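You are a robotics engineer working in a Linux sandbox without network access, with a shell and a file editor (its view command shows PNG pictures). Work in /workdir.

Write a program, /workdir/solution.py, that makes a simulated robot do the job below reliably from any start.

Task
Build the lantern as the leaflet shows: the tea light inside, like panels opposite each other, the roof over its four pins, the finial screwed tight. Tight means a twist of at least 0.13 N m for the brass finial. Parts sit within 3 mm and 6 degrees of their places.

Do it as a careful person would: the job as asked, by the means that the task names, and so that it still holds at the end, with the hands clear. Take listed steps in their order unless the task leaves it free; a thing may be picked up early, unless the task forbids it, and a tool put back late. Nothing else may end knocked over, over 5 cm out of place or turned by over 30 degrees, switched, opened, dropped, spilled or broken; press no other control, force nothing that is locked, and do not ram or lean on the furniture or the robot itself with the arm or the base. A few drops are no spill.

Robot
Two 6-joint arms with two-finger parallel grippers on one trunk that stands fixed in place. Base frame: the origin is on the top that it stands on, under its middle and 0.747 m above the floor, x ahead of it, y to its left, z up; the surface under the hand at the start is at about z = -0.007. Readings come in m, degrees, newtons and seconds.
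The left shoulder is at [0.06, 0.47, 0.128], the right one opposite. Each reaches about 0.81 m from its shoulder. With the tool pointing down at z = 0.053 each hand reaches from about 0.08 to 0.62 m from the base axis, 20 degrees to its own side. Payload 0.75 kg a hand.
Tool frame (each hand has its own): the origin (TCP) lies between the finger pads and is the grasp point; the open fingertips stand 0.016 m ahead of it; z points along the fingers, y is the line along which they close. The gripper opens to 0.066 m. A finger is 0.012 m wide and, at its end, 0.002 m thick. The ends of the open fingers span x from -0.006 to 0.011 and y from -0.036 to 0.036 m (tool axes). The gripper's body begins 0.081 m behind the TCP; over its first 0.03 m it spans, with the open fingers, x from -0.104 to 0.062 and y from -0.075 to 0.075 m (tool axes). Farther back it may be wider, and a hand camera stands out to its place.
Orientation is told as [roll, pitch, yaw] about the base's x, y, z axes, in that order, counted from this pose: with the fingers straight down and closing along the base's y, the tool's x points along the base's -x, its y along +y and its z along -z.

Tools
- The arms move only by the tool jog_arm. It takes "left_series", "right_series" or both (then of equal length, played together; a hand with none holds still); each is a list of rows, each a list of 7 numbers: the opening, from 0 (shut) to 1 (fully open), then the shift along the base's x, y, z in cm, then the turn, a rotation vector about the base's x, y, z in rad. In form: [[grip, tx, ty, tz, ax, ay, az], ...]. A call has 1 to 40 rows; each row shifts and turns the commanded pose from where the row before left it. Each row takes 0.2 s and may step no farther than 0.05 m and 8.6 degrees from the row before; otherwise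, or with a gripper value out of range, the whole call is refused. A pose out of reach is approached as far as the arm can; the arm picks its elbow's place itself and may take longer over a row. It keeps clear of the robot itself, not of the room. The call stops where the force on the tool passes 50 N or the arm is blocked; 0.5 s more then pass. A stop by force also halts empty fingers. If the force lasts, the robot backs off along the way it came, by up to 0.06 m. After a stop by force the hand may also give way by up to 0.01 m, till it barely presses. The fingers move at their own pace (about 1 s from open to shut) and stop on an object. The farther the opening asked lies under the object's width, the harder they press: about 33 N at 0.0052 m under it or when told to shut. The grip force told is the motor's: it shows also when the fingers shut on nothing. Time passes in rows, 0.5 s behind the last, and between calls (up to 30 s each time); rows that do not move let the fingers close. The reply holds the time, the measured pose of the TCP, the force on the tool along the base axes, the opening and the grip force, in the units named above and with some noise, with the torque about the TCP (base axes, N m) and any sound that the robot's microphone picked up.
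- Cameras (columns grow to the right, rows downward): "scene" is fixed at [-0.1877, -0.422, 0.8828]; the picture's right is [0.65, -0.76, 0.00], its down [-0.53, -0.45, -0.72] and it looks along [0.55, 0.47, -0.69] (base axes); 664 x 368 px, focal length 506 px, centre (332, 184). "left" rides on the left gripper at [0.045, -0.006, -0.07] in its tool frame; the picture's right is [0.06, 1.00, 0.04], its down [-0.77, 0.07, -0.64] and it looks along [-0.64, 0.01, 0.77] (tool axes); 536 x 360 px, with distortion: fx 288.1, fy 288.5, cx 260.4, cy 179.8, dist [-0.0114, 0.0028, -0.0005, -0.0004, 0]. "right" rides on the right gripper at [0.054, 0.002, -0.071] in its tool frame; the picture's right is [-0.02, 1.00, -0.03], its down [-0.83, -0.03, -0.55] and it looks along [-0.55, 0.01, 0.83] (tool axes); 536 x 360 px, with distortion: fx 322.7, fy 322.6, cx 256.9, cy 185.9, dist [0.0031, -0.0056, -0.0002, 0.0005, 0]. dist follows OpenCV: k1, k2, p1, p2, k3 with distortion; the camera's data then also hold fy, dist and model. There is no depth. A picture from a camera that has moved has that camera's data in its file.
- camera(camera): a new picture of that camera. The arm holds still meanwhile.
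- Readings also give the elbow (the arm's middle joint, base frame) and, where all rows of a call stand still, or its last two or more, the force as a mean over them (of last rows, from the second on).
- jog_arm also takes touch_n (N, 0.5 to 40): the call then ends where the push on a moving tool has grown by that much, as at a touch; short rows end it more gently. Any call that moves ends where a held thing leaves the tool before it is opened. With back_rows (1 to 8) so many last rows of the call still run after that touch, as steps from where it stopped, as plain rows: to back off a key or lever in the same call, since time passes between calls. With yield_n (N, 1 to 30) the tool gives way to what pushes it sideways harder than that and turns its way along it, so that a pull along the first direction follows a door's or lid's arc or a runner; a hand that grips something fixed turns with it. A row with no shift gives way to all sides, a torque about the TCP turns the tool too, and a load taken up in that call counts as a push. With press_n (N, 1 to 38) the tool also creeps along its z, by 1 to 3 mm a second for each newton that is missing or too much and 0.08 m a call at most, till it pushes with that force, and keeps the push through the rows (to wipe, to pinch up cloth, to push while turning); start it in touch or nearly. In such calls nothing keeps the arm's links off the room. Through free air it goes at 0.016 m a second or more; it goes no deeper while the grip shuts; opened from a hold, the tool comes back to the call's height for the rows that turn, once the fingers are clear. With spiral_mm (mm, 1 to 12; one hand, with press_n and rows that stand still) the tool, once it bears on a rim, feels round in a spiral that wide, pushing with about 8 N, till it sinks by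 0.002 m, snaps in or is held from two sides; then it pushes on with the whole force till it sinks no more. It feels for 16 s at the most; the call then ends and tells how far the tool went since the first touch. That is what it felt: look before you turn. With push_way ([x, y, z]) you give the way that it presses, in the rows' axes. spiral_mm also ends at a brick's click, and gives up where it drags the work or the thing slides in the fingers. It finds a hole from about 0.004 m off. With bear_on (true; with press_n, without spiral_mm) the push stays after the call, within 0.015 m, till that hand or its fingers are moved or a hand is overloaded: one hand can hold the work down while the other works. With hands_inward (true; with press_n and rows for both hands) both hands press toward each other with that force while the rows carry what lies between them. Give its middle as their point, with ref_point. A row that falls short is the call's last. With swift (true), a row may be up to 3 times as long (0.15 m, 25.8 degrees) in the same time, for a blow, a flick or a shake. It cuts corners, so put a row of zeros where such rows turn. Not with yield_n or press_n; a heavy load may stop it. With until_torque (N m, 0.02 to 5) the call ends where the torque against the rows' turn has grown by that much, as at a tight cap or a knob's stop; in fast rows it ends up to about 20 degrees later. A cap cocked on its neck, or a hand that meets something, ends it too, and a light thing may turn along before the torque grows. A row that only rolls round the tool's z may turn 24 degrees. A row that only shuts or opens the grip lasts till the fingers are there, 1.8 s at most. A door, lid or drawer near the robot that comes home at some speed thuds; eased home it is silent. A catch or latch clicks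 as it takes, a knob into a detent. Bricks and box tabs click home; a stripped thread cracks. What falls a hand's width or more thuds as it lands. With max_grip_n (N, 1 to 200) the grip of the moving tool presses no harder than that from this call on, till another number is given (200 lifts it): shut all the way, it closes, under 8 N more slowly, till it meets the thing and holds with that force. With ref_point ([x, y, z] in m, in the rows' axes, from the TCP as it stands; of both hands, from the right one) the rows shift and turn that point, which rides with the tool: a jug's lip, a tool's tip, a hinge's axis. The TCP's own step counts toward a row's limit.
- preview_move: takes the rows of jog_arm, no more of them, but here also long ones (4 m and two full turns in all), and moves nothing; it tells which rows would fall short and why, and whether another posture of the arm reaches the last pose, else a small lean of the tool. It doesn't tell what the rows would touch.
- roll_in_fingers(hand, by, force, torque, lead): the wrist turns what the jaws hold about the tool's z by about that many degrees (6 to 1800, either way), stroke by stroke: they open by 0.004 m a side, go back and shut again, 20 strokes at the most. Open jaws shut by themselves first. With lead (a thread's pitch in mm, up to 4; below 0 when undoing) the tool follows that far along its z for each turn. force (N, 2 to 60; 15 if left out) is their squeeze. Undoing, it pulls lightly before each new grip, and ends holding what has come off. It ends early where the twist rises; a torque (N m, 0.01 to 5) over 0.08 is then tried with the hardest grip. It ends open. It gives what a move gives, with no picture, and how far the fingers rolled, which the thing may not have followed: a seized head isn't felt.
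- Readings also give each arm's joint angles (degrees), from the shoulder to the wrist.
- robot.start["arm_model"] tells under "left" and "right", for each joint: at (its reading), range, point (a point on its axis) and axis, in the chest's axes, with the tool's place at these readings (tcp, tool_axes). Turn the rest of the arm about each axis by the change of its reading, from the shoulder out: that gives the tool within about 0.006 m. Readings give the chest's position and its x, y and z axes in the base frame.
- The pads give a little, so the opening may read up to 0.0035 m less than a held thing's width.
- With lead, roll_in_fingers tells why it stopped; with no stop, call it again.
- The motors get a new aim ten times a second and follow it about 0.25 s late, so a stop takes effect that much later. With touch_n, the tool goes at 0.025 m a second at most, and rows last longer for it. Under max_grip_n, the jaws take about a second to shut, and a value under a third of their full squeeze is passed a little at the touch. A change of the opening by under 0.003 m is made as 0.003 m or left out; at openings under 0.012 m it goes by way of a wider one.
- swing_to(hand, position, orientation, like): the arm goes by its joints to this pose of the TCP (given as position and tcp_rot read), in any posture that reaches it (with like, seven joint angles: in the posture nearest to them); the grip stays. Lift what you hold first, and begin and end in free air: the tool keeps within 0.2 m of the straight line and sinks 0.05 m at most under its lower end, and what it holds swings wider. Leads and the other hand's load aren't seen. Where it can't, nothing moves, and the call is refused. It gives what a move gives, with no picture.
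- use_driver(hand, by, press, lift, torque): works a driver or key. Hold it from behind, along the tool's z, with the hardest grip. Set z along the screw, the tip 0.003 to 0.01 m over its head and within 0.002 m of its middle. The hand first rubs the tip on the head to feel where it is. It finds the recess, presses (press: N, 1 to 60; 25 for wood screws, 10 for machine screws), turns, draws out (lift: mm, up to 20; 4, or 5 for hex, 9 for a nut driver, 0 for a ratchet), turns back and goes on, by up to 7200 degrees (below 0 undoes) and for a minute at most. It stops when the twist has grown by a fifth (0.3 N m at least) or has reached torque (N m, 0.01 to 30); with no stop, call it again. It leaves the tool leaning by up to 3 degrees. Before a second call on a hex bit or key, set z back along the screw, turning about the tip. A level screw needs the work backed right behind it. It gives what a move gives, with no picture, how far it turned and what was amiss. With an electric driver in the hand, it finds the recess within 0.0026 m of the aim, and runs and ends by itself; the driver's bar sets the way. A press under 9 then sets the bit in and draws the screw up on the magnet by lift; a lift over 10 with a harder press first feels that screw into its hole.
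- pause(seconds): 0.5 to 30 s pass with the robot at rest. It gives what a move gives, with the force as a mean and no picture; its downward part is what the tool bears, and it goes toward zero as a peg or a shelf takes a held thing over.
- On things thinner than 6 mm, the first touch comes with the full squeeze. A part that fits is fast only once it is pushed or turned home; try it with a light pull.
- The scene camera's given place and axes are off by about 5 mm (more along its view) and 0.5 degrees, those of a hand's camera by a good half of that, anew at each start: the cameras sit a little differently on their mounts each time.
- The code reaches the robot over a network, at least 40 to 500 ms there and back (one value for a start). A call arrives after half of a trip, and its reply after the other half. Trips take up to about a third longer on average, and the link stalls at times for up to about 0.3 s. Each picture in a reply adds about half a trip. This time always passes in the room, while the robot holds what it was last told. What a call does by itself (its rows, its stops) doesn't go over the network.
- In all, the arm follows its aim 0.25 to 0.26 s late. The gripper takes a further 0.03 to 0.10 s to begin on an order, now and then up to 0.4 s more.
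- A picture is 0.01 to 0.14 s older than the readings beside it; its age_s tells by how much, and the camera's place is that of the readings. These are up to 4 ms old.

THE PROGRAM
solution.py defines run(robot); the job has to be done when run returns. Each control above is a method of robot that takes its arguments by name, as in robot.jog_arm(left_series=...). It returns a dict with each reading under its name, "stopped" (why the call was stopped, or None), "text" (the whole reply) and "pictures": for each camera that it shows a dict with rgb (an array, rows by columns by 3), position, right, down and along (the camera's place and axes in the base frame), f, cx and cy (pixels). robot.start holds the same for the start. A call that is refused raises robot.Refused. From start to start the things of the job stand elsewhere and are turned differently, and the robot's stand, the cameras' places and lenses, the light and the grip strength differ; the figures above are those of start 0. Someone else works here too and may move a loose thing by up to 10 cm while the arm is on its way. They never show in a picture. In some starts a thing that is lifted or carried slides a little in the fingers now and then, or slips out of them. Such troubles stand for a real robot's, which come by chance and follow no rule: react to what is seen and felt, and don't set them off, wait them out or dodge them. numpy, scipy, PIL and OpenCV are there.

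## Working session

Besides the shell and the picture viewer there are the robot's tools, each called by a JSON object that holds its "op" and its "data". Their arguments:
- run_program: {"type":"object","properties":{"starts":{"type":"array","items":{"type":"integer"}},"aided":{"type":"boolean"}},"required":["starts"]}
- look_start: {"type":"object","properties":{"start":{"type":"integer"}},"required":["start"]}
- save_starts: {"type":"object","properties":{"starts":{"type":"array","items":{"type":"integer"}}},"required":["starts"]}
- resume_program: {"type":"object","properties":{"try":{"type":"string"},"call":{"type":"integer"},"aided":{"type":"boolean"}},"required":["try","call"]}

Start 0 reads:
time: 0.0
left_position: [0.3483, 0.334, 0.254]
left_tcp_rot: [0.3, 0.5, 0.0]
left_wrist_force: [-0.4, 0.5, -0.3]
left_wrist_torque: [0.0, -0.01, -0.01]
left_finger_gap: 0.0659
left_grasp_force: 0.0
left_joint angles: [25.3, -7.2, 0.0, 93.2, 0.0, 94.6, 25.2]
left_elbow: [0.0801, 0.4609, 0.4332]
right_position: [0.3954, -0.47, 0.204]
right_tcp_rot: [-0.1, 0.6, 0.3]
right_wrist_force: [-0.1, -0.1, 0.7]
right_wrist_torque: [-0.02, 0.01, -0.02]
right_finger_gap: 0.0659
right_grasp_force: 0.1
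right_joint angles: [0.0, -3.9, 0.0, 99.2, -0.1, 85.3, -0.3]
right_elbow: [0.099, -0.4701, 0.431]
chest position: [-0.0, 0.0001, 0.1281]
chest axes: [[1.0, 0.0, 0.0], [0.0, 1.0, 0.0], [0.0, 0.0, 1.0]]
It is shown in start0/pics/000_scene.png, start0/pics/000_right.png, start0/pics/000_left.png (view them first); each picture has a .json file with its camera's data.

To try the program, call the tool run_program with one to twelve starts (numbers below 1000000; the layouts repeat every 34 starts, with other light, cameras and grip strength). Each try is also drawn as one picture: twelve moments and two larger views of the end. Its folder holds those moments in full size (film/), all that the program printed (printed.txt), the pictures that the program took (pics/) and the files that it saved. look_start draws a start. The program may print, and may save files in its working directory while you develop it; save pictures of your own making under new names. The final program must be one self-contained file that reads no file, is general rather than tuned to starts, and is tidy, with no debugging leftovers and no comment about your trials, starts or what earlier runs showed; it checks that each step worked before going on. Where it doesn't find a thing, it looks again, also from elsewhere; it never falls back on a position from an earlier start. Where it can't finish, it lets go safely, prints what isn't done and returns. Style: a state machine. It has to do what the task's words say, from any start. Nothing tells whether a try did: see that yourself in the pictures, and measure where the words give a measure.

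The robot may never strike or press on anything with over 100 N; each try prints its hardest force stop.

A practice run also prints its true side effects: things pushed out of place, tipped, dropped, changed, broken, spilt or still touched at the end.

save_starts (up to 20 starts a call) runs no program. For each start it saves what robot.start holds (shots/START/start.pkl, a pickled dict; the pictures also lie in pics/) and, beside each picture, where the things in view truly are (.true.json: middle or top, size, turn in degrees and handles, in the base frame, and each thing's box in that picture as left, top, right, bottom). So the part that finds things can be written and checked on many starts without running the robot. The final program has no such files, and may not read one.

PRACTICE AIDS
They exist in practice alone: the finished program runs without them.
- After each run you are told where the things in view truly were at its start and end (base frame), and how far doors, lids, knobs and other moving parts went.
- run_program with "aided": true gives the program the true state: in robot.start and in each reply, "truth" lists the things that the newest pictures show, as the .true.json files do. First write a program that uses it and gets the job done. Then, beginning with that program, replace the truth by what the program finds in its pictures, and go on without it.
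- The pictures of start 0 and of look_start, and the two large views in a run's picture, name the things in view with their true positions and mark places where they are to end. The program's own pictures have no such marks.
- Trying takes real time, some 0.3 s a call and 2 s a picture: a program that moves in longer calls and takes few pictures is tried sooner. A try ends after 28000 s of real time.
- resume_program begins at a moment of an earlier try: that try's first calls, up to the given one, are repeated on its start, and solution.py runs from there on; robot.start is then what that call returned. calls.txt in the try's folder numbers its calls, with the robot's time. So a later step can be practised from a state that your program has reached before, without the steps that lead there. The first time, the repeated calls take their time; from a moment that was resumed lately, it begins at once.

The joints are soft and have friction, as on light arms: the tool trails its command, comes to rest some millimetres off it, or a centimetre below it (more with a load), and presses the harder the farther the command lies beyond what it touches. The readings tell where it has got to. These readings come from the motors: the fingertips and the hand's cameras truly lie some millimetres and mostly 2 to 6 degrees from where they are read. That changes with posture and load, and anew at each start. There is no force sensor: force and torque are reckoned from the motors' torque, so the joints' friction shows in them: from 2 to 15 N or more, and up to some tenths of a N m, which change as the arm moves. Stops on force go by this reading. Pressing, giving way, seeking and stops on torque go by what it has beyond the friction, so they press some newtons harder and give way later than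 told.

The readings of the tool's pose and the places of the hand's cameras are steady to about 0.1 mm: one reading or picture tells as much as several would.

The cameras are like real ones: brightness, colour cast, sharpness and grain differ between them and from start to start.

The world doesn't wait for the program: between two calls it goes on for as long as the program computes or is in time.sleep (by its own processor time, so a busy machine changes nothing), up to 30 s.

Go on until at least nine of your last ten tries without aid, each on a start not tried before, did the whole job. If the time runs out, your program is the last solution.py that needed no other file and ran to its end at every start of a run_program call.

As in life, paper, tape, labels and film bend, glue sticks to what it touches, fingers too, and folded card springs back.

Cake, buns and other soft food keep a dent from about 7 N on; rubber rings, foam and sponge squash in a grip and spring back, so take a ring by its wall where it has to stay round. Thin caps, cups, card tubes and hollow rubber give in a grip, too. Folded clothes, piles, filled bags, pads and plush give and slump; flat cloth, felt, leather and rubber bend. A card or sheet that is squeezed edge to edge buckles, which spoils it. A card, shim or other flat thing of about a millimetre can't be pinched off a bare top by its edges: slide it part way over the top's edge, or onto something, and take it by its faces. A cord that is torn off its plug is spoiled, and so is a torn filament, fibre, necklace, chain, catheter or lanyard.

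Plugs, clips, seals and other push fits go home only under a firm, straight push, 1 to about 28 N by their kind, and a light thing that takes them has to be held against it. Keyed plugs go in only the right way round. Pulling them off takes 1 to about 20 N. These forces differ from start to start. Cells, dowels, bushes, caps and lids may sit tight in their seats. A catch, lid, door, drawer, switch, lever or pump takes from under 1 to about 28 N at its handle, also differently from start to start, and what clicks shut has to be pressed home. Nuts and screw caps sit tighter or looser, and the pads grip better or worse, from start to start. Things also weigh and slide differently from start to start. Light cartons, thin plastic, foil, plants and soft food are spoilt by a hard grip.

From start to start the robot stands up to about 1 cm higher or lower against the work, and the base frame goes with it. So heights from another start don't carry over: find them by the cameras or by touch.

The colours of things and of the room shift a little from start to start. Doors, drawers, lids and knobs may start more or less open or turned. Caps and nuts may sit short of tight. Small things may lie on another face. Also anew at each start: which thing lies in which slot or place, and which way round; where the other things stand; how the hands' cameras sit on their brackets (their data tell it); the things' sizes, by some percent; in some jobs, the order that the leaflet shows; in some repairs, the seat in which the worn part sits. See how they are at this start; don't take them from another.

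```bash
cd /workdir && ls -laR . | head -50 && cat start0/pics/*.json; nproc; free -g; python3 -V
```

```text
.:
total 16
drwxr-xr-x  4 agent agent 4096 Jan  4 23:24 .
drwxr-xr-x 22 root  root  4096 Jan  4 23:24 ..
drwxr-xr-x  2 agent agent 4096 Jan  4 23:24 pics
drwxr-xr-x  3 agent agent 4096 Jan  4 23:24 start0

./pics:
total 8
drwxr-xr-x 2 agent agent 4096 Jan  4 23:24 .
drwxr-xr-x 4 agent agent 4096 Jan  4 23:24 ..

./start0:
total 12
drwxr-xr-x 3 agent agent 4096 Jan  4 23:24 .
drwxr-xr-x 4 agent agent 4096 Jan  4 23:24 ..
drwxr-xr-x 2 agent agent 4096 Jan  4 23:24 pics

./start0/pics:
total 860
drwxr-xr-x 2 agent agent   4096 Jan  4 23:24 .
drwxr-xr-x 3 agent agent   4096 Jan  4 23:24 ..
-rw-r--r-- 1 agent agent    278 Jan  1  1970 000_left.json
-rw-r--r-- 1 agent agent 214552 Jan  1  1970 000_left.png
-rw-r--r-- 1 agent agent    278 Jan  1  1970 000_right.json
-rw-r--r-- 1 agent agent 281939 Jan  1  1970 000_right.png
-rw-r--r-- 1 agent agent    196 Jan  1  1970 000_scene.json
-rw-r--r-- 1 agent agent 359256 Jan  1  1970 000_scene.png
{"position": [0.3036, 0.3286, 0.3246], "right": [-0.0585, 0.9977, -0.0339], "down": [0.7701, 0.0667, 0.6344], "along": [0.6352, 0.011, -0.7723], "f": 288.1, "cx": 260.4, "cy": 179.8, "fy": 288.5, "dist": [-0.0114, 0.0028, -0.0005, -0.0004, 0], "model": "radial", "age_s": 0.025}{"position": [0.3409, -0.4683, 0.2745], "right": [0.0146, 0.9995, 0.0279], "down": [0.8391, -0.0274, 0.5432], "along": [0.5438, 0.0155, -0.8391], "f": 322.7, "cx": 256.9, "cy": 185.9, "fy": 322.6, "dist": [0.0031, -0.0056, -0.0002, 0.0005, 0], "model": "radial", "age_s": 0.044}{"position": [-0.1877, -0.422, 0.8828], "right": [0.6499, -0.76, 0.0], "down": [-0.5267, -0.4504, -0.7209], "along": [0.5479, 0.4685, -0.693], "f": 505.5, "cx": 332.0, "cy": 184.0, "age_s":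 0.114}2
               total        used        free      shared  buff/cache   available
Mem:               3           0           3           0           0           3
Swap:              0           0           0
Python 3.13.15
```

View /workdir/start0/pics/000_scene.png

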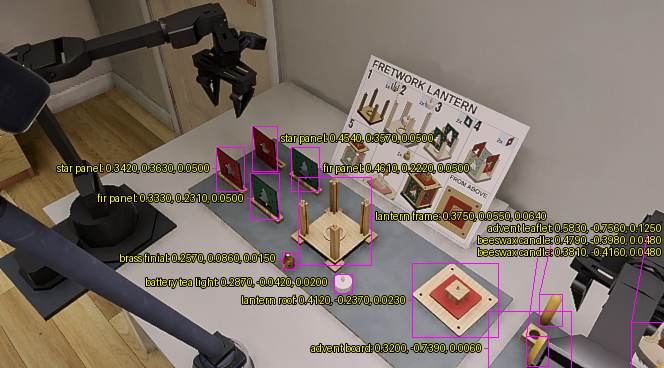

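View /workdir/start0/pics/000_right.png

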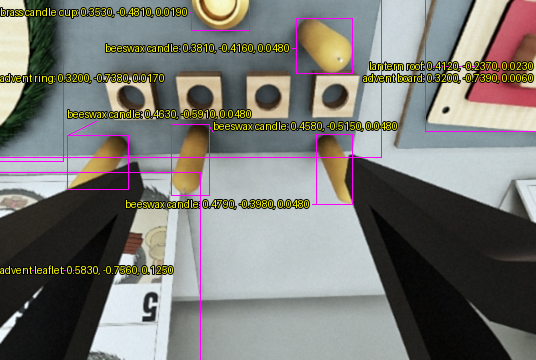

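View /workdir/start0/pics/000_left.png

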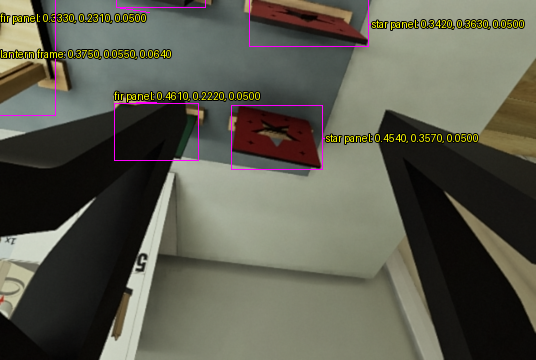

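{"op": "save_starts", "data": {"starts": [0,1,2,3,4,5,6,7,8,9,10,11,12,13,14,15,16,17,18,19]}}

```text
shots/0: start.pkl, pics/000_scene.true.json, pics/000_right.true.json, pics/000_left.true.json
shots/1: start.pkl, pics/000_scene.true.json, pics/000_right.true.json, pics/000_left.true.json
shots/2: start.pkl, pics/000_scene.true.json, pics/000_right.true.json, pics/000_left.true.json
shots/3: start.pkl, pics/000_scene.true.json, pics/000_right.true.json, pics/000_left.true.json
shots/4: start.pkl, pics/000_scene.true.json, pics/000_right.true.json, pics/000_left.true.json
shots/5: start.pkl, pics/000_scene.true.json, pics/000_right.true.json, pics/000_left.true.json
shots/6: start.pkl, pics/000_scene.true.json, pics/000_right.true.json, pics/000_left.true.json
shots/7: start.pkl, pics/000_scene.true.json, pics/000_right.true.json, pics/000_left.true.json
shots/8: start.pkl, pics/000_scene.true.json, pics/000_right.true.json, pics/000_left.true.json
shots/9: start.pkl, pics/000_scene.true.json, pics/000_right.true.json, pics/000_left.true.json
shots/10: start.pkl, pics/000_scene.true.json, pics/000_right.true.json, pics/000_left.true.json
shots/11: start.pkl, pics/000_scene.true.json, pics/000_right.true.json, pics/000_left.true.json
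shots/12: start.pkl, pics/000_scene.true.json, pics/000_right.true.json, pics/000_left.true.json
shots/13: start.pkl, pics/000_scene.true.json, pics/000_right.true.json, pics/000_left.true.json
shots/14: start.pkl, pics/000_scene.true.json, pics/000_right.true.json, pics/000_left.true.json
shots/15: start.pkl, pics/000_scene.true.json, pics/000_right.true.json, pics/000_left.true.json
shots/16: start.pkl, pics/000_scene.true.json, pics/000_right.true.json, pics/000_left.true.json
shots/17: start.pkl, pics/000_scene.true.json, pics/000_right.true.json, pics/000_left.true.json
shots/18: start.pkl, pics/000_scene.true.json, pics/000_right.true.json, pics/000_left.true.json
shots/19: start.pkl, pics/000_scene.true.json, pics/000_right.true.json, pics/000_left.true.json
```

```bash
cd /workdir && ls -R shots | head -40; cat shots/0/pics/*scene*.true.json; pip list 2>/dev/null; which gcc g++ cc clang
```

```text
shots:
0
1
10
11
12
13
14
15
16
17
18
19
2
3
4
5
6
7
8
9

shots/0:
pics
start.pkl

shots/0/pics:
000_left.json
000_left.png
000_left.true.json
000_right.json
000_right.png
000_right.true.json
000_scene.json
000_scene.png
000_scene.true.json

shots/1:
pics
start.pkl
{"time_s": 0.0, "things": [{"name": "battery tea light", "centre": [0.287, -0.042, 0.02], "size": [0.037, 0.037, 0.036], "yaw": -29.0, "tilt": 0, "foot_top_z": [0.002, 0.038], "box": [334, 274, 352, 293]}, {"name": "fir panel", "centre": [0.333, 0.231, 0.05], "size": [0.088, 0.004, 0.098], "yaw": 86.0, "tilt": 0, "foot_top_z": [0.002, 0.099], "box": [250, 173, 279, 219]}, {"name": "fir panel", "centre": [0.461, 0.222, 0.05], "size": [0.088, 0.004, 0.098], "yaw": 86.0, "tilt": 0, "foot_top_z": [0.002, 0.099], "box": [291, 147, 319, 191]}, {"name": "star panel", "centre": [0.342, 0.363, 0.05], "size": [0.088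, 0.004, 0.098], "yaw": 86.0, "tilt": 0, "foot_top_z": [0.002, 0.099], "box": [216, 147, 244, 191]}, {"name": "star panel", "centre": [0.454, 0.357, 0.05], "size": [0.088, 0.004, 0.098], "yaw": 83.0, "tilt": 0, "foot_top_z": [0.002, 0.099], "box": [252, 126, 277, 171]}, {"name": "lantern roof", "centre": [0.412, -0.237, 0.023], "size": [0.124, 0.124, 0.042], "yaw": 171.0, "tilt": 0, "foot_top_z": [0.002, 0.044], "box": [412, 263, 498, 337]}, {"name": "brass finial", "centre": [0.257, 0.086, 0.015], "size": [0.027, 0.027, 0.035], "yaw": 39.0, "tilt": 90, "foot_top_z": [0.002, 0.028], "box": [282, 252, 295, 269]}, {"name": "beeswax candle", "centre": [0.381, -0.416, 0.048], "size": [0.02, 0.02, 0.092], "yaw": -148.0, "tilt": 0, "foot_top_z": [0.002, 0.093], "box": [526, 336, 548, 366]}, {"name": "beeswax candle", "centre": [0.458, -0.515, 0.048], "size": [0.02, 0.02, 0.092], "yaw": -61.0, "tilt": 0, "foot_top_z": [0.002, 0.093]}, {"name": "beeswax candle", "centre": [0.479, -0.398, 0.048], "size": [0.02, 0.02, 0.092], "yaw": -134.0, "tilt": 0, "foot_top_z": [0.002, 0.093], "box": [539, 294, 562, 326]}, {"name": "brass candle cup", "centre": [0.353, -0.481, 0.019], "size": [0.041, 0.041, 0.034], "yaw": -64.0, "tilt": 0, "foot_top_z": [0.002, 0.036]}, {"name": "beeswax candle", "centre": [0.463, -0.591, 0.048], "size": [0.02, 0.02, 0.092], "yaw": -70.0, "tilt": 0, "foot_top_z": [0.002, 0.093]}, {"name": "advent ring", "centre": [0.32, -0.738, 0.017], "size": [0.288, 0.288, 0.031], "yaw": -94.0, "tilt": 0, "foot_top_z": [0.002, 0.033]}, {"name": "advent board", "centre": [0.32, -0.739, 0.006], "size": [0.757, 0.289, 0.027], "yaw": -94.0, "tilt": 0, "foot_top_z": [-0.007, 0.02], "box": [488, 311, 571, 368]}, {"name": "advent leaflet", "centre": [0.583, -0.756, 0.125], "size":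 [0.42, 0.193, 0.265], "yaw": -94.0, "tilt": 0, "foot_top_z": [-0.007, 0.258], "box": [631, 322, 664, 368]}, {"name": "lantern frame", "centre": [0.375, 0.055, 0.064], "size": [0.116, 0.116, 0.124], "yaw": -94.0, "tilt": 0, "foot_top_z": [0.002, 0.126], "box": [298, 177, 371, 265]}]}which: no gcc in (/usr/local/sbin:/usr/local/bin:/usr/sbin:/usr/bin:/sbin:/bin)
which: no g++ in (/usr/local/sbin:/usr/local/bin:/usr/sbin:/usr/bin:/sbin:/bin)
which: no cc in (/usr/local/sbin:/usr/local/bin:/usr/sbin:/usr/bin:/sbin:/bin)
which: no clang in (/usr/local/sbin:/usr/local/bin:/usr/sbin:/usr/bin:/sbin:/bin)
```

{"op": "save_starts", "data": {"starts": [20,21,22,23,24,25,26,27,28,29,30,31,32,33]}}

```text
shots/20: start.pkl, pics/000_scene.true.json, pics/000_right.true.json, pics/000_left.true.json
shots/21: start.pkl, pics/000_scene.true.json, pics/000_right.true.json, pics/000_left.true.json
shots/22: start.pkl, pics/000_scene.true.json, pics/000_right.true.json, pics/000_left.true.json
shots/23: start.pkl, pics/000_scene.true.json, pics/000_right.true.json, pics/000_left.true.json
shots/24: start.pkl, pics/000_scene.true.json, pics/000_right.true.json, pics/000_left.true.json
shots/25: start.pkl, pics/000_scene.true.json, pics/000_right.true.json, pics/000_left.true.json
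shots/26: start.pkl, pics/000_scene.true.json, pics/000_right.true.json, pics/000_left.true.json
shots/27: start.pkl, pics/000_scene.true.json, pics/000_right.true.json, pics/000_left.true.json
shots/28: start.pkl, pics/000_scene.true.json, pics/000_right.true.json, pics/000_left.true.json
shots/29: start.pkl, pics/000_scene.true.json, pics/000_right.true.json, pics/000_left.true.json
shots/30: start.pkl, pics/000_scene.true.json, pics/000_right.true.json, pics/000_left.true.json
shots/31: start.pkl, pics/000_scene.true.json, pics/000_right.true.json, pics/000_left.true.json
shots/32: start.pkl, pics/000_scene.true.json, pics/000_right.true.json, pics/000_left.true.json
shots/33: start.pkl, pics/000_scene.true.json, pics/000_right.true.json, pics/000_left.true.json
```

```bash
cd /workdir && python3 -c "
import pickle, numpy as np, cv2, scipy
print(cv2.__version__, scipy.__version__, np.__version__)
s=pickle.load(open('shots/0/start.pkl','rb'))
for k,v in s.items():
    if k!='pictures': print(k, repr(v))
for k,v in s['pictures'].items(): print(k,{a:(b if a!='rgb' else b.shape) for a,b in v.items()})
"; python3 -c "import matplotlib; print(matplotlib.__version__)"; python3 -c "help('modules')" 2>/dev/null | tail -80
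```

```text
4.12.0 1.16.1 2.3.5
stopped None
text 'time: 0.0\nleft_position: [0.3483, 0.334, 0.254]\nleft_tcp_rot: [0.3, 0.5, 0.0]\nleft_wrist_force: [-0.4, 0.5, -0.3]\nleft_wrist_torque: [0.0, -0.01, -0.01]\nleft_finger_gap: 0.0659\nleft_grasp_force: 0.0\nleft_joint angles: [25.3, -7.2, 0.0, 93.2, 0.0, 94.6, 25.2]\nleft_elbow: [0.0801, 0.4609, 0.4332]\nright_position: [0.3954, -0.47, 0.204]\nright_tcp_rot: [-0.1, 0.6, 0.3]\nright_wrist_force: [-0.1, -0.1, 0.7]\nright_wrist_torque: [-0.02, 0.01, -0.02]\nright_finger_gap: 0.0659\nright_grasp_force: 0.1\nright_joint angles: [0.0, -3.9, 0.0, 99.2, -0.1, 85.3, -0.3]\nright_elbow: [0.099, -0.4701, 0.431]\nchest position: [-0.0, 0.0001, 0.1281]\nchest axes: [[1.0, 0.0, 0.0], [0.0, 1.0, 0.0], [0.0, 0.0, 1.0]]'
time 0.0
left_position [0.3483, 0.334, 0.254]
left_tcp_rot [0.3, 0.5, 0.0]
left_wrist_force [-0.4, 0.5, -0.3]
left_wrist_torque [0.0, -0.01, -0.01]
left_finger_gap 0.0659
left_grasp_force 0.0
left_joint angles [25.3, -7.2, 0.0, 93.2, 0.0, 94.6, 25.2]
left_elbow [0.0801, 0.4609, 0.4332]
right_position [0.3954, -0.47, 0.204]
right_tcp_rot [-0.1, 0.6, 0.3]
right_wrist_force [-0.1, -0.1, 0.7]
right_wrist_torque [-0.02, 0.01, -0.02]
right_finger_gap 0.0659
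right_grasp_force 0.1
right_joint angles [0.0, -3.9, 0.0, 99.2, -0.1, 85.3, -0.3]
right_elbow [0.099, -0.4701, 0.431]
chest position [-0.0, 0.0001, 0.1281]
chest axes [[1.0, 0.0, 0.0], [0.0, 1.0, 0.0], [0.0, 0.0, 1.0]]
arm_model {'left': {'at': [25.27, -7.17, 0.0, 93.2, -0.02, 94.6, 25.19], 'range': [[-175.0, 175.0], [-104.0, 70.0], [0.0, 0.0], [2.0, 178.0], [-175.0, 175.0], [-105.0, 126.0], [-175.0, 175.0]], 'point': [[0.06, 0.47, -0.048], [0.06, 0.47, 0.0], [0.06, 0.47, 0.0], [0.0796, 0.4608, 0.3051], [0.26, 0.3756, 0.319], [0.3502, 0.333, 0.3259], [0.3492, 0.3335, 0.2211]], 'axis': [[0.0, 0.0, -1.0], [0.4268, 0.9043, 0.0], [0.0, 0.0, 0.0], [0.4268, 0.9043, 0.0], [-0.9022, 0.4258, -0.0692], [0.4268, 0.9043, 0.0004], [0.0098, -0.005, 0.9999]], 'slides': [False, False, False, False, False, False, False], 'tcp': [0.3484, 0.334, 0.1261], 'tool_axes': [[-1.0, 0.0005, 0.009], [0.0005, 1.0, 0.005], [-0.009, 0.005, -0.9999]]}, 'right': {'at': [0.04, -3.95, 0.0, 99.24, -0.1, 85.34, -0.26], 'range': [[-175.0, 175.0], [-104.0, 70.0], [0.0, 0.0], [2.0, 178.0], [-175.0, 175.0], [-105.0, 126.0], [-175.0, 175.0]], 'point': [[0.06, -0.47, -0.048], [0.06, -0.47, 0.0], [0.06, -0.47, 0.0], [0.0988, -0.47, 0.3034], [0.2979, -0.4698, 0.285], [0.3975, -0.4698, 0.2758], [0.3963, -0.47, 0.171]], 'axis': [[0.0, 0.0, 1.0], [-0.0006, 1.0, 0.0], [0.0, 0.0, 0.0], [-0.0006, 1.0, 0.0], [0.9957, 0.0006, -0.0922], [-0.0008, 1.0, -0.0018], [-0.0109, -0.0018, -0.9999]], 'slides': [False, False, False, False, False, False, False], 'tcp': [0.3954, -0.4701, 0.076], 'tool_axes': [[-0.9999, -0.0045, 0.0102], [-0.0045, 1.0, -0.0018], [-0.0101, -0.0018, -0.9999]]}}
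scene {'position': array([-0.1877, -0.422 ,  0.8828]), 'right': array([ 0.6499, -0.76  ,  0.    ]), 'down': array([-0.5267, -0.4504, -0.7209]), 'along': array([ 0.5479,  0.4685, -0.693 ]), 'f': 505.5, 'cx': 332.0, 'cy': 184.0, 'age_s': 0.114, 'rgb': (368, 664, 3)}
right {'position': array([ 0.3409, -0.4683,  0.2745]), 'right': array([0.0146, 0.9995, 0.0279]), 'down': array([ 0.8391, -0.0274,  0.5432]), 'along': array([ 0.5438,  0.0155, -0.8391]), 'f': 322.7, 'cx': 256.9, 'cy': 185.9, 'fy': 322.6, 'dist': array([ 0.0031, -0.0056, -0.0002,  0.0005,  0.    ]), 'model': 'radial', 'age_s': 0.044, 'rgb': (360, 536, 3)}
left {'position': array([0.3036, 0.3286, 0.3246]), 'right': array([-0.0585,  0.9977, -0.0339]), 'down': array([0.7701, 0.0667, 0.6344]), 'along': array([ 0.6352,  0.011 , -0.7723]), 'f': 288.1, 'cx': 260.4, 'cy': 179.8, 'fy': 288.5, 'dist': array([-0.0114,  0.0028, -0.0005, -0.0004,  0.    ]), 'model': 'radial', 'age_s': 0.025, 'rgb': (360, 536, 3)}
__future__          _string             fileinput           resource
__hello__           _strptime           fnmatch             rlcompleter
__phello__          _struct             fractions           robot_link
_abc                _suggestions        fsspec              runpy
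_aix_support        _symtable           ftplib              sched
_android_support    _sysconfig          functools           scipy
_apple_support      _sysconfigdata__linux_x86_64-linux-gnu gc                  secrets
_ast                _testbuffer         genericpath         select
_asyncio            _testcapi           getopt              selectors
_bisect             _testclinic         getpass             shelve
_blake2             _testclinic_limited gettext             shlex
_bz2                _testexternalinspection glfw                shutil
_codecs             _testimportmultiple glob                signal
_codecs_cn          _testinternalcapi   graphlib            site
_codecs_hk          _testlimitedcapi    grp                 smtplib
_codecs_iso2022     _testmultiphase     gzip                socket
_codecs_jp          _testsinglephase    hashlib             socketserver
_codecs_kr          _thread             heapq               sqlite3
_codecs_tw          _threading_local    hmac                sre_compile
_collections        _tokenize           html                sre_constants
_collections_abc    _tracemalloc        http                sre_parse
_colorize           _typing             idlelib             ssl
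_compat_pickle      _uuid               imaplib             stat
_compression        _warnings           importlib           statistics
_contextvars        _weakref            importlib_resources string
_csv                _weakrefset         inspect             stringprep
_ctypes             _xxtestfuzz         io                  struct
_ctypes_test        _zoneinfo           ipaddress           subprocess
_curses             abc                 itertools           symtable
_curses_panel       absl                json                sys
_datetime           antigravity         keyword             sysconfig
_dbm                argparse            linecache           syslog
_decimal            array               locale              tabnanny
_elementtree        ast                 logging             tarfile
_functools          asyncio             lzma                tempfile
_gdbm               atexit              mailbox             termios
_hashlib            base64              marshal             test
_heapq              bdb                 math                textwrap
_imp                binascii            mimetypes           this
_interpchannels     bisect              mmap                threading
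_interpqueues       builtins            modulefinder        time
_interpreters       bz2                 mujoco              timeit
_io                 cProfile            multiprocessing     tkinter
_ios_support        calendar            netrc               token
_json               cmath               ntpath              tokenize
_locale             cmd                 nturl2path          tomllib
_lsprof             code                numbers             trace
_lzma               codecs              numpy               traceback
_markupbase         codeop              opcode              tracemalloc
_md5                collections         operator            tty
_multibytecodec     colorsys            optparse            turtle
_multiprocessing    compileall          os                  turtledemo
_opcode             concurrent          pathlib             types
_opcode_metadata    configparser        pdb                 typing
_operator           contextlib          pickle              typing_extensions
_osx_support        contextvars         pickletools         unicodedata
_pickle             copy                pkgutil             unittest
_posixshmem         copyreg             platform            urllib
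_posixsubprocess    csv                 plistlib            uuid
_py_abc             ctypes              poplib              venv
_pydatetime         curses              posix               warnings
_pydecimal          cv2                 posixpath           wave
_pyio               dataclasses         pprint              weakref
_pylong             datetime            profile             webbrowser
_pyrepl             dbm                 pstats              wsgiref
_queue              decimal             pty                 xml
_random             difflib             pwd                 xmlrpc
_sha1               dis                 py_compile          xxlimited
_sha2               doctest             pyclbr              xxlimited_35
_sha3               email               pydoc               xxsubtype
_signal             encodings           pydoc_data          zipapp
_sitebuiltins       ensurepip           pyexpat             zipfile
_socket             enum                queue               zipimport
_sqlite3            errno               quopri              zipp
_sre                etils               random              zlib
_ssl                faulthandler        re                  zoneinfo

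Enter any module name to get more help.  Or, type "modules spam" to search
for modules whose name or summary contain the string "spam".
Traceback (most recent call last):
  File "<string>", line 1, in <module>
    import matplotlib; print(matplotlib.__version__)
    ^^^^^^^^^^^^^^^^^
ModuleNotFoundError: No module named 'matplotlib'
```

```bash
cd /workdir && mkdir -p view tools && cat > tools/mont.py <<'E'
import cv2, numpy as np, sys
def mont(ims, cols, out, scale=1.0, labels=None):
    ims=[cv2.resize(i,None,fx=scale,fy=scale,interpolation=cv2.INTER_CUBIC if scale>1 else cv2.INTER_AREA) if scale!=1 else i.copy() for i in ims]
    h=max(i.shape[0] for i in ims); w=max(i.shape[1] for i in ims)
    rows=(len(ims)+cols-1)//cols
    M=np.zeros((rows*h,cols*w,3),np.uint8)
    for k,i in enumerate(ims):
        if i.ndim==2: i=cv2.cvtColor(i,cv2.COLOR_GRAY2BGR)
        if labels: 
            cv2.putText(i,str(labels[k]),(3,14),0,0.5,(0,0,0),3);cv2.putText(i,str(labels[k]),(3,14),0,0.5,(0,255,255),1)
        M[(k//cols)*h:(k//cols)*h+i.shape[0],(k%cols)*w:(k%cols)*w+i.shape[1]]=i
    cv2.imwrite(out,M)
if __name__=='__main__':
    out,cols,scale=sys.argv[1],int(sys.argv[2]),float(sys.argv[3])
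    mont([cv2.imread(f) for f in sys.argv[4:]],cols,out,scale,[f.split('/')[-1][:-4] for f in sys.argv[4:]])
E
python3 -c "
import sys; sys.path.insert(0,'tools')
from mont import *
mont([cv2.imread(f'shots/{i}/pics/000_scene.png') for i in range(9)],3,'view/a.jpg',1,list(range(9)))
im=cv2.imread('shots/0/pics/000_scene.png')[40:350,190:540]
cv2.imwrite('view/b.png',cv2.resize(im,None,fx=4,fy=4,interpolation=cv2.INTER_CUBIC))
"
python3 -c "
import json
for i in range(34):
    t=json.load(open(f'shots/{i}/pics/000_scene.true.json'))['things']
    s=''
    oth=set()
    for a in t:
        n=a['name']
        k={'battery tea light':'T','fir panel':'F','star panel':'S','lantern roof':'R','brass finial':'N','lantern frame':'L'}.get(n)
        if k: s+=f\" {k}({a['centre'][0]*1000:.0f},{a['centre'][1]*1000:.0f},{a['yaw']:.0f})\"
        else: oth.add(n)
    print(i,s,len(oth))
"

```

```text
0  T(287,-42,-29) F(333,231,86) F(461,222,86) S(342,363,86) S(454,357,83) R(412,-237,171) N(257,86,39) L(375,55,-94) 5
1  T(276,-294,76) F(468,310,-93) F(441,177,83) S(343,317,87) S(336,188,87) R(426,-220,13) N(269,69,11) L(379,17,-93) 3
2  T(327,-169,174) F(404,375,85) F(374,239,97) S(258,373,92) S(286,236,87) R(462,-250,-8) N(155,-55,-179) L(320,71,-88) 4
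3  T(265,-81,128) F(298,327,98) F(406,338,92) S(399,203,91) S(286,203,92) R(383,-205,-12) N(272,-233,128) L(346,36,-88) 3
4  T(298,-133,-148) F(306,166,88) F(428,162,88) S(431,289,-92) R(401,-235,36) N(164,-127,-128) L(353,0,-92) 2
5  T(274,-194,117) F(397,284,95) F(409,153,95) S(251,259,89) S(283,141,95) R(441,-304,-37) N(218,77,159) L(352,-24,-85) 3
6  T(288,-180,56) F(408,308,91) F(278,306,-89) S(383,162,-88) S(280,172,91) R(447,-333,145) N(255,-272,140) L(338,-2,-89) 4
7  T(287,-140,26) F(418,279,89) F(432,147,87) S(294,281,89) S(292,152,89) R(383,-289,110) N(187,-123,95) L(341,-16,-91) 4
8  T(246,-62,-10) F(347,327,95) F(348,213,97) S(233,312,91) S(228,199,97) R(310,-218,109) N(139,-99,-14) L(297,44,-83) 3
9  T(318,-152,-91) F(329,119,87) F(429,132,81) S(318,245,95) S(455,238,87) R(384,-279,-134) N(245,-126,-137) L(372,-45,-93) 4
10  T(276,-167,-163) F(316,394,78) F(282,278,-85) S(395,420,94) S(404,284,-87) R(424,-197,-76) N(212,114,-142) L(348,119,-90) 5
11  T(362,-125,-4) F(397,361,86) F(397,247,100) S(313,366,93) S(279,243,102) R(481,-204,44) N(193,-62,47) L(357,81,-89) 4
12  T(344,-231,-171) F(393,363,87) F(427,249,95) S(291,366,95) S(320,233,91) R(473,-217,-85) N(232,-83,-110) L(371,76,-85) 4
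13  T(289,-131,-125) F(301,353,88) F(275,225,76) S(405,366,89) S(434,224,83) R(421,-196,135) N(181,-25,142) L(344,63,-92) 3
14  T(308,-41,110) F(259,375,87) F(406,244,96) S(294,238,-86) S(393,382,-79) R(435,-223,8) N(244,14,144) 4
15  T(334,-317,-2) F(415,286,94) F(399,146,101) S(265,274,90) S(296,144,94) R(507,-311,-108) N(242,-109,-87) L(361,-25,-86) 4
16  T(322,-305,68) F(338,268,-96) F(432,142,83) S(471,260,-95) S(324,144,84) R(449,-331,-45) N(264,-170,153) L(357,-23,-96) 4
17  T(268,-166,-145) F(446,317,100) F(292,205,-91) S(294,340,89) S(399,211,-85) R(354,-266,160) N(258,-82,-152) L(343,29,-91) 4
18  T(260,-163,-107) F(246,167,-84) F(347,304,97) S(374,180,-84) R(342,-312,-105) N(216,-191,-42) L(318,0,-84) 4
19  T(264,-146,-19) F(385,249,106) F(389,144,85) S(298,270,97) S(297,132,88) R(340,-322,-93) N(264,-197,18) L(335,-31,-90) 2
20  T(329,-177,-30) F(445,328,91) F(447,196,91) S(336,330,91) S(320,193,91) R(470,-297,-10) N(287,49,-67) L(377,22,-89) 3
21  T(300,-131,-104) F(452,291,87) F(425,177,93) S(327,297,87) S(321,167,87) R(286,-274,80) N(265,-45,-40) L(366,-4,-93) 4
22  T(284,-144,0) F(457,268,89) F(413,145,75) S(333,276,85) S(310,142,87) R(413,-250,5) N(157,-157,86) L(356,-33,-93) 2
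23  T(286,-143,-132) F(487,273,82) F(443,152,82) S(349,285,83) S(348,151,81) R(396,-325,99) N(232,-138,-83) L(366,-11,-97) 3
24  T(296,-82,105) F(377,369,96) F(368,227,88) S(228,353,83) S(266,225,96) R(396,-220,104) N(235,38,81) L(338,62,-84) 2
25  T(327,-158,-176) F(441,267,100) F(409,149,96) S(291,264,95) S(302,132,95) R(478,-316,-171) N(323,-384,-14) L(371,-35,-85) 4
26  T(359,-294,-161) F(393,334,99) F(415,190,93) S(268,298,105) S(303,179,97) R(509,-298,-67) N(331,-149,-108) L(377,12,-83) 4
27  T(331,-223,150) F(284,346,-85) F(394,224,94) S(294,222,-85) S(391,338,98) R(450,-179,160) N(267,-14,79) L(359,64,-85) 2
28  T(275,-45,-166) F(423,380,102) F(386,266,80) S(259,384,93) S(281,262,90) R(436,-216,-67) N(150,-16,135) L(334,97,-90) 5
29  T(186,-207,-79) F(350,267,91) F(343,131,92) S(227,264,90) S(219,127,92) R(320,-349,-117) N(169,-52,-14) L(276,-38,-88) 3
30  T(292,-297,155) F(401,335,92) F(406,201,92) S(272,331,92) S(276,196,92) R(382,-256,-76) N(246,-120,46) L(337,24,-88) 4
31  T(294,-189,-83) F(313,139,-91) F(437,136,89) S(332,266,86) S(420,267,-89) R(389,-307,19) N(253,-99,-42) L(362,-29,-91) 4
32  T(248,-179,64) F(378,273,100) F(365,160,92) S(222,283,85) S(244,155,92) R(341,-278,-179) N(202,-48,27) L(302,-6,-88) 4
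33  T(322,-174,98) F(277,410,-83) F(437,287,95) S(292,279,97) S(403,424,-83) R(461,-176,76) N(272,-36,-117) L(365,116,-83) 2
```

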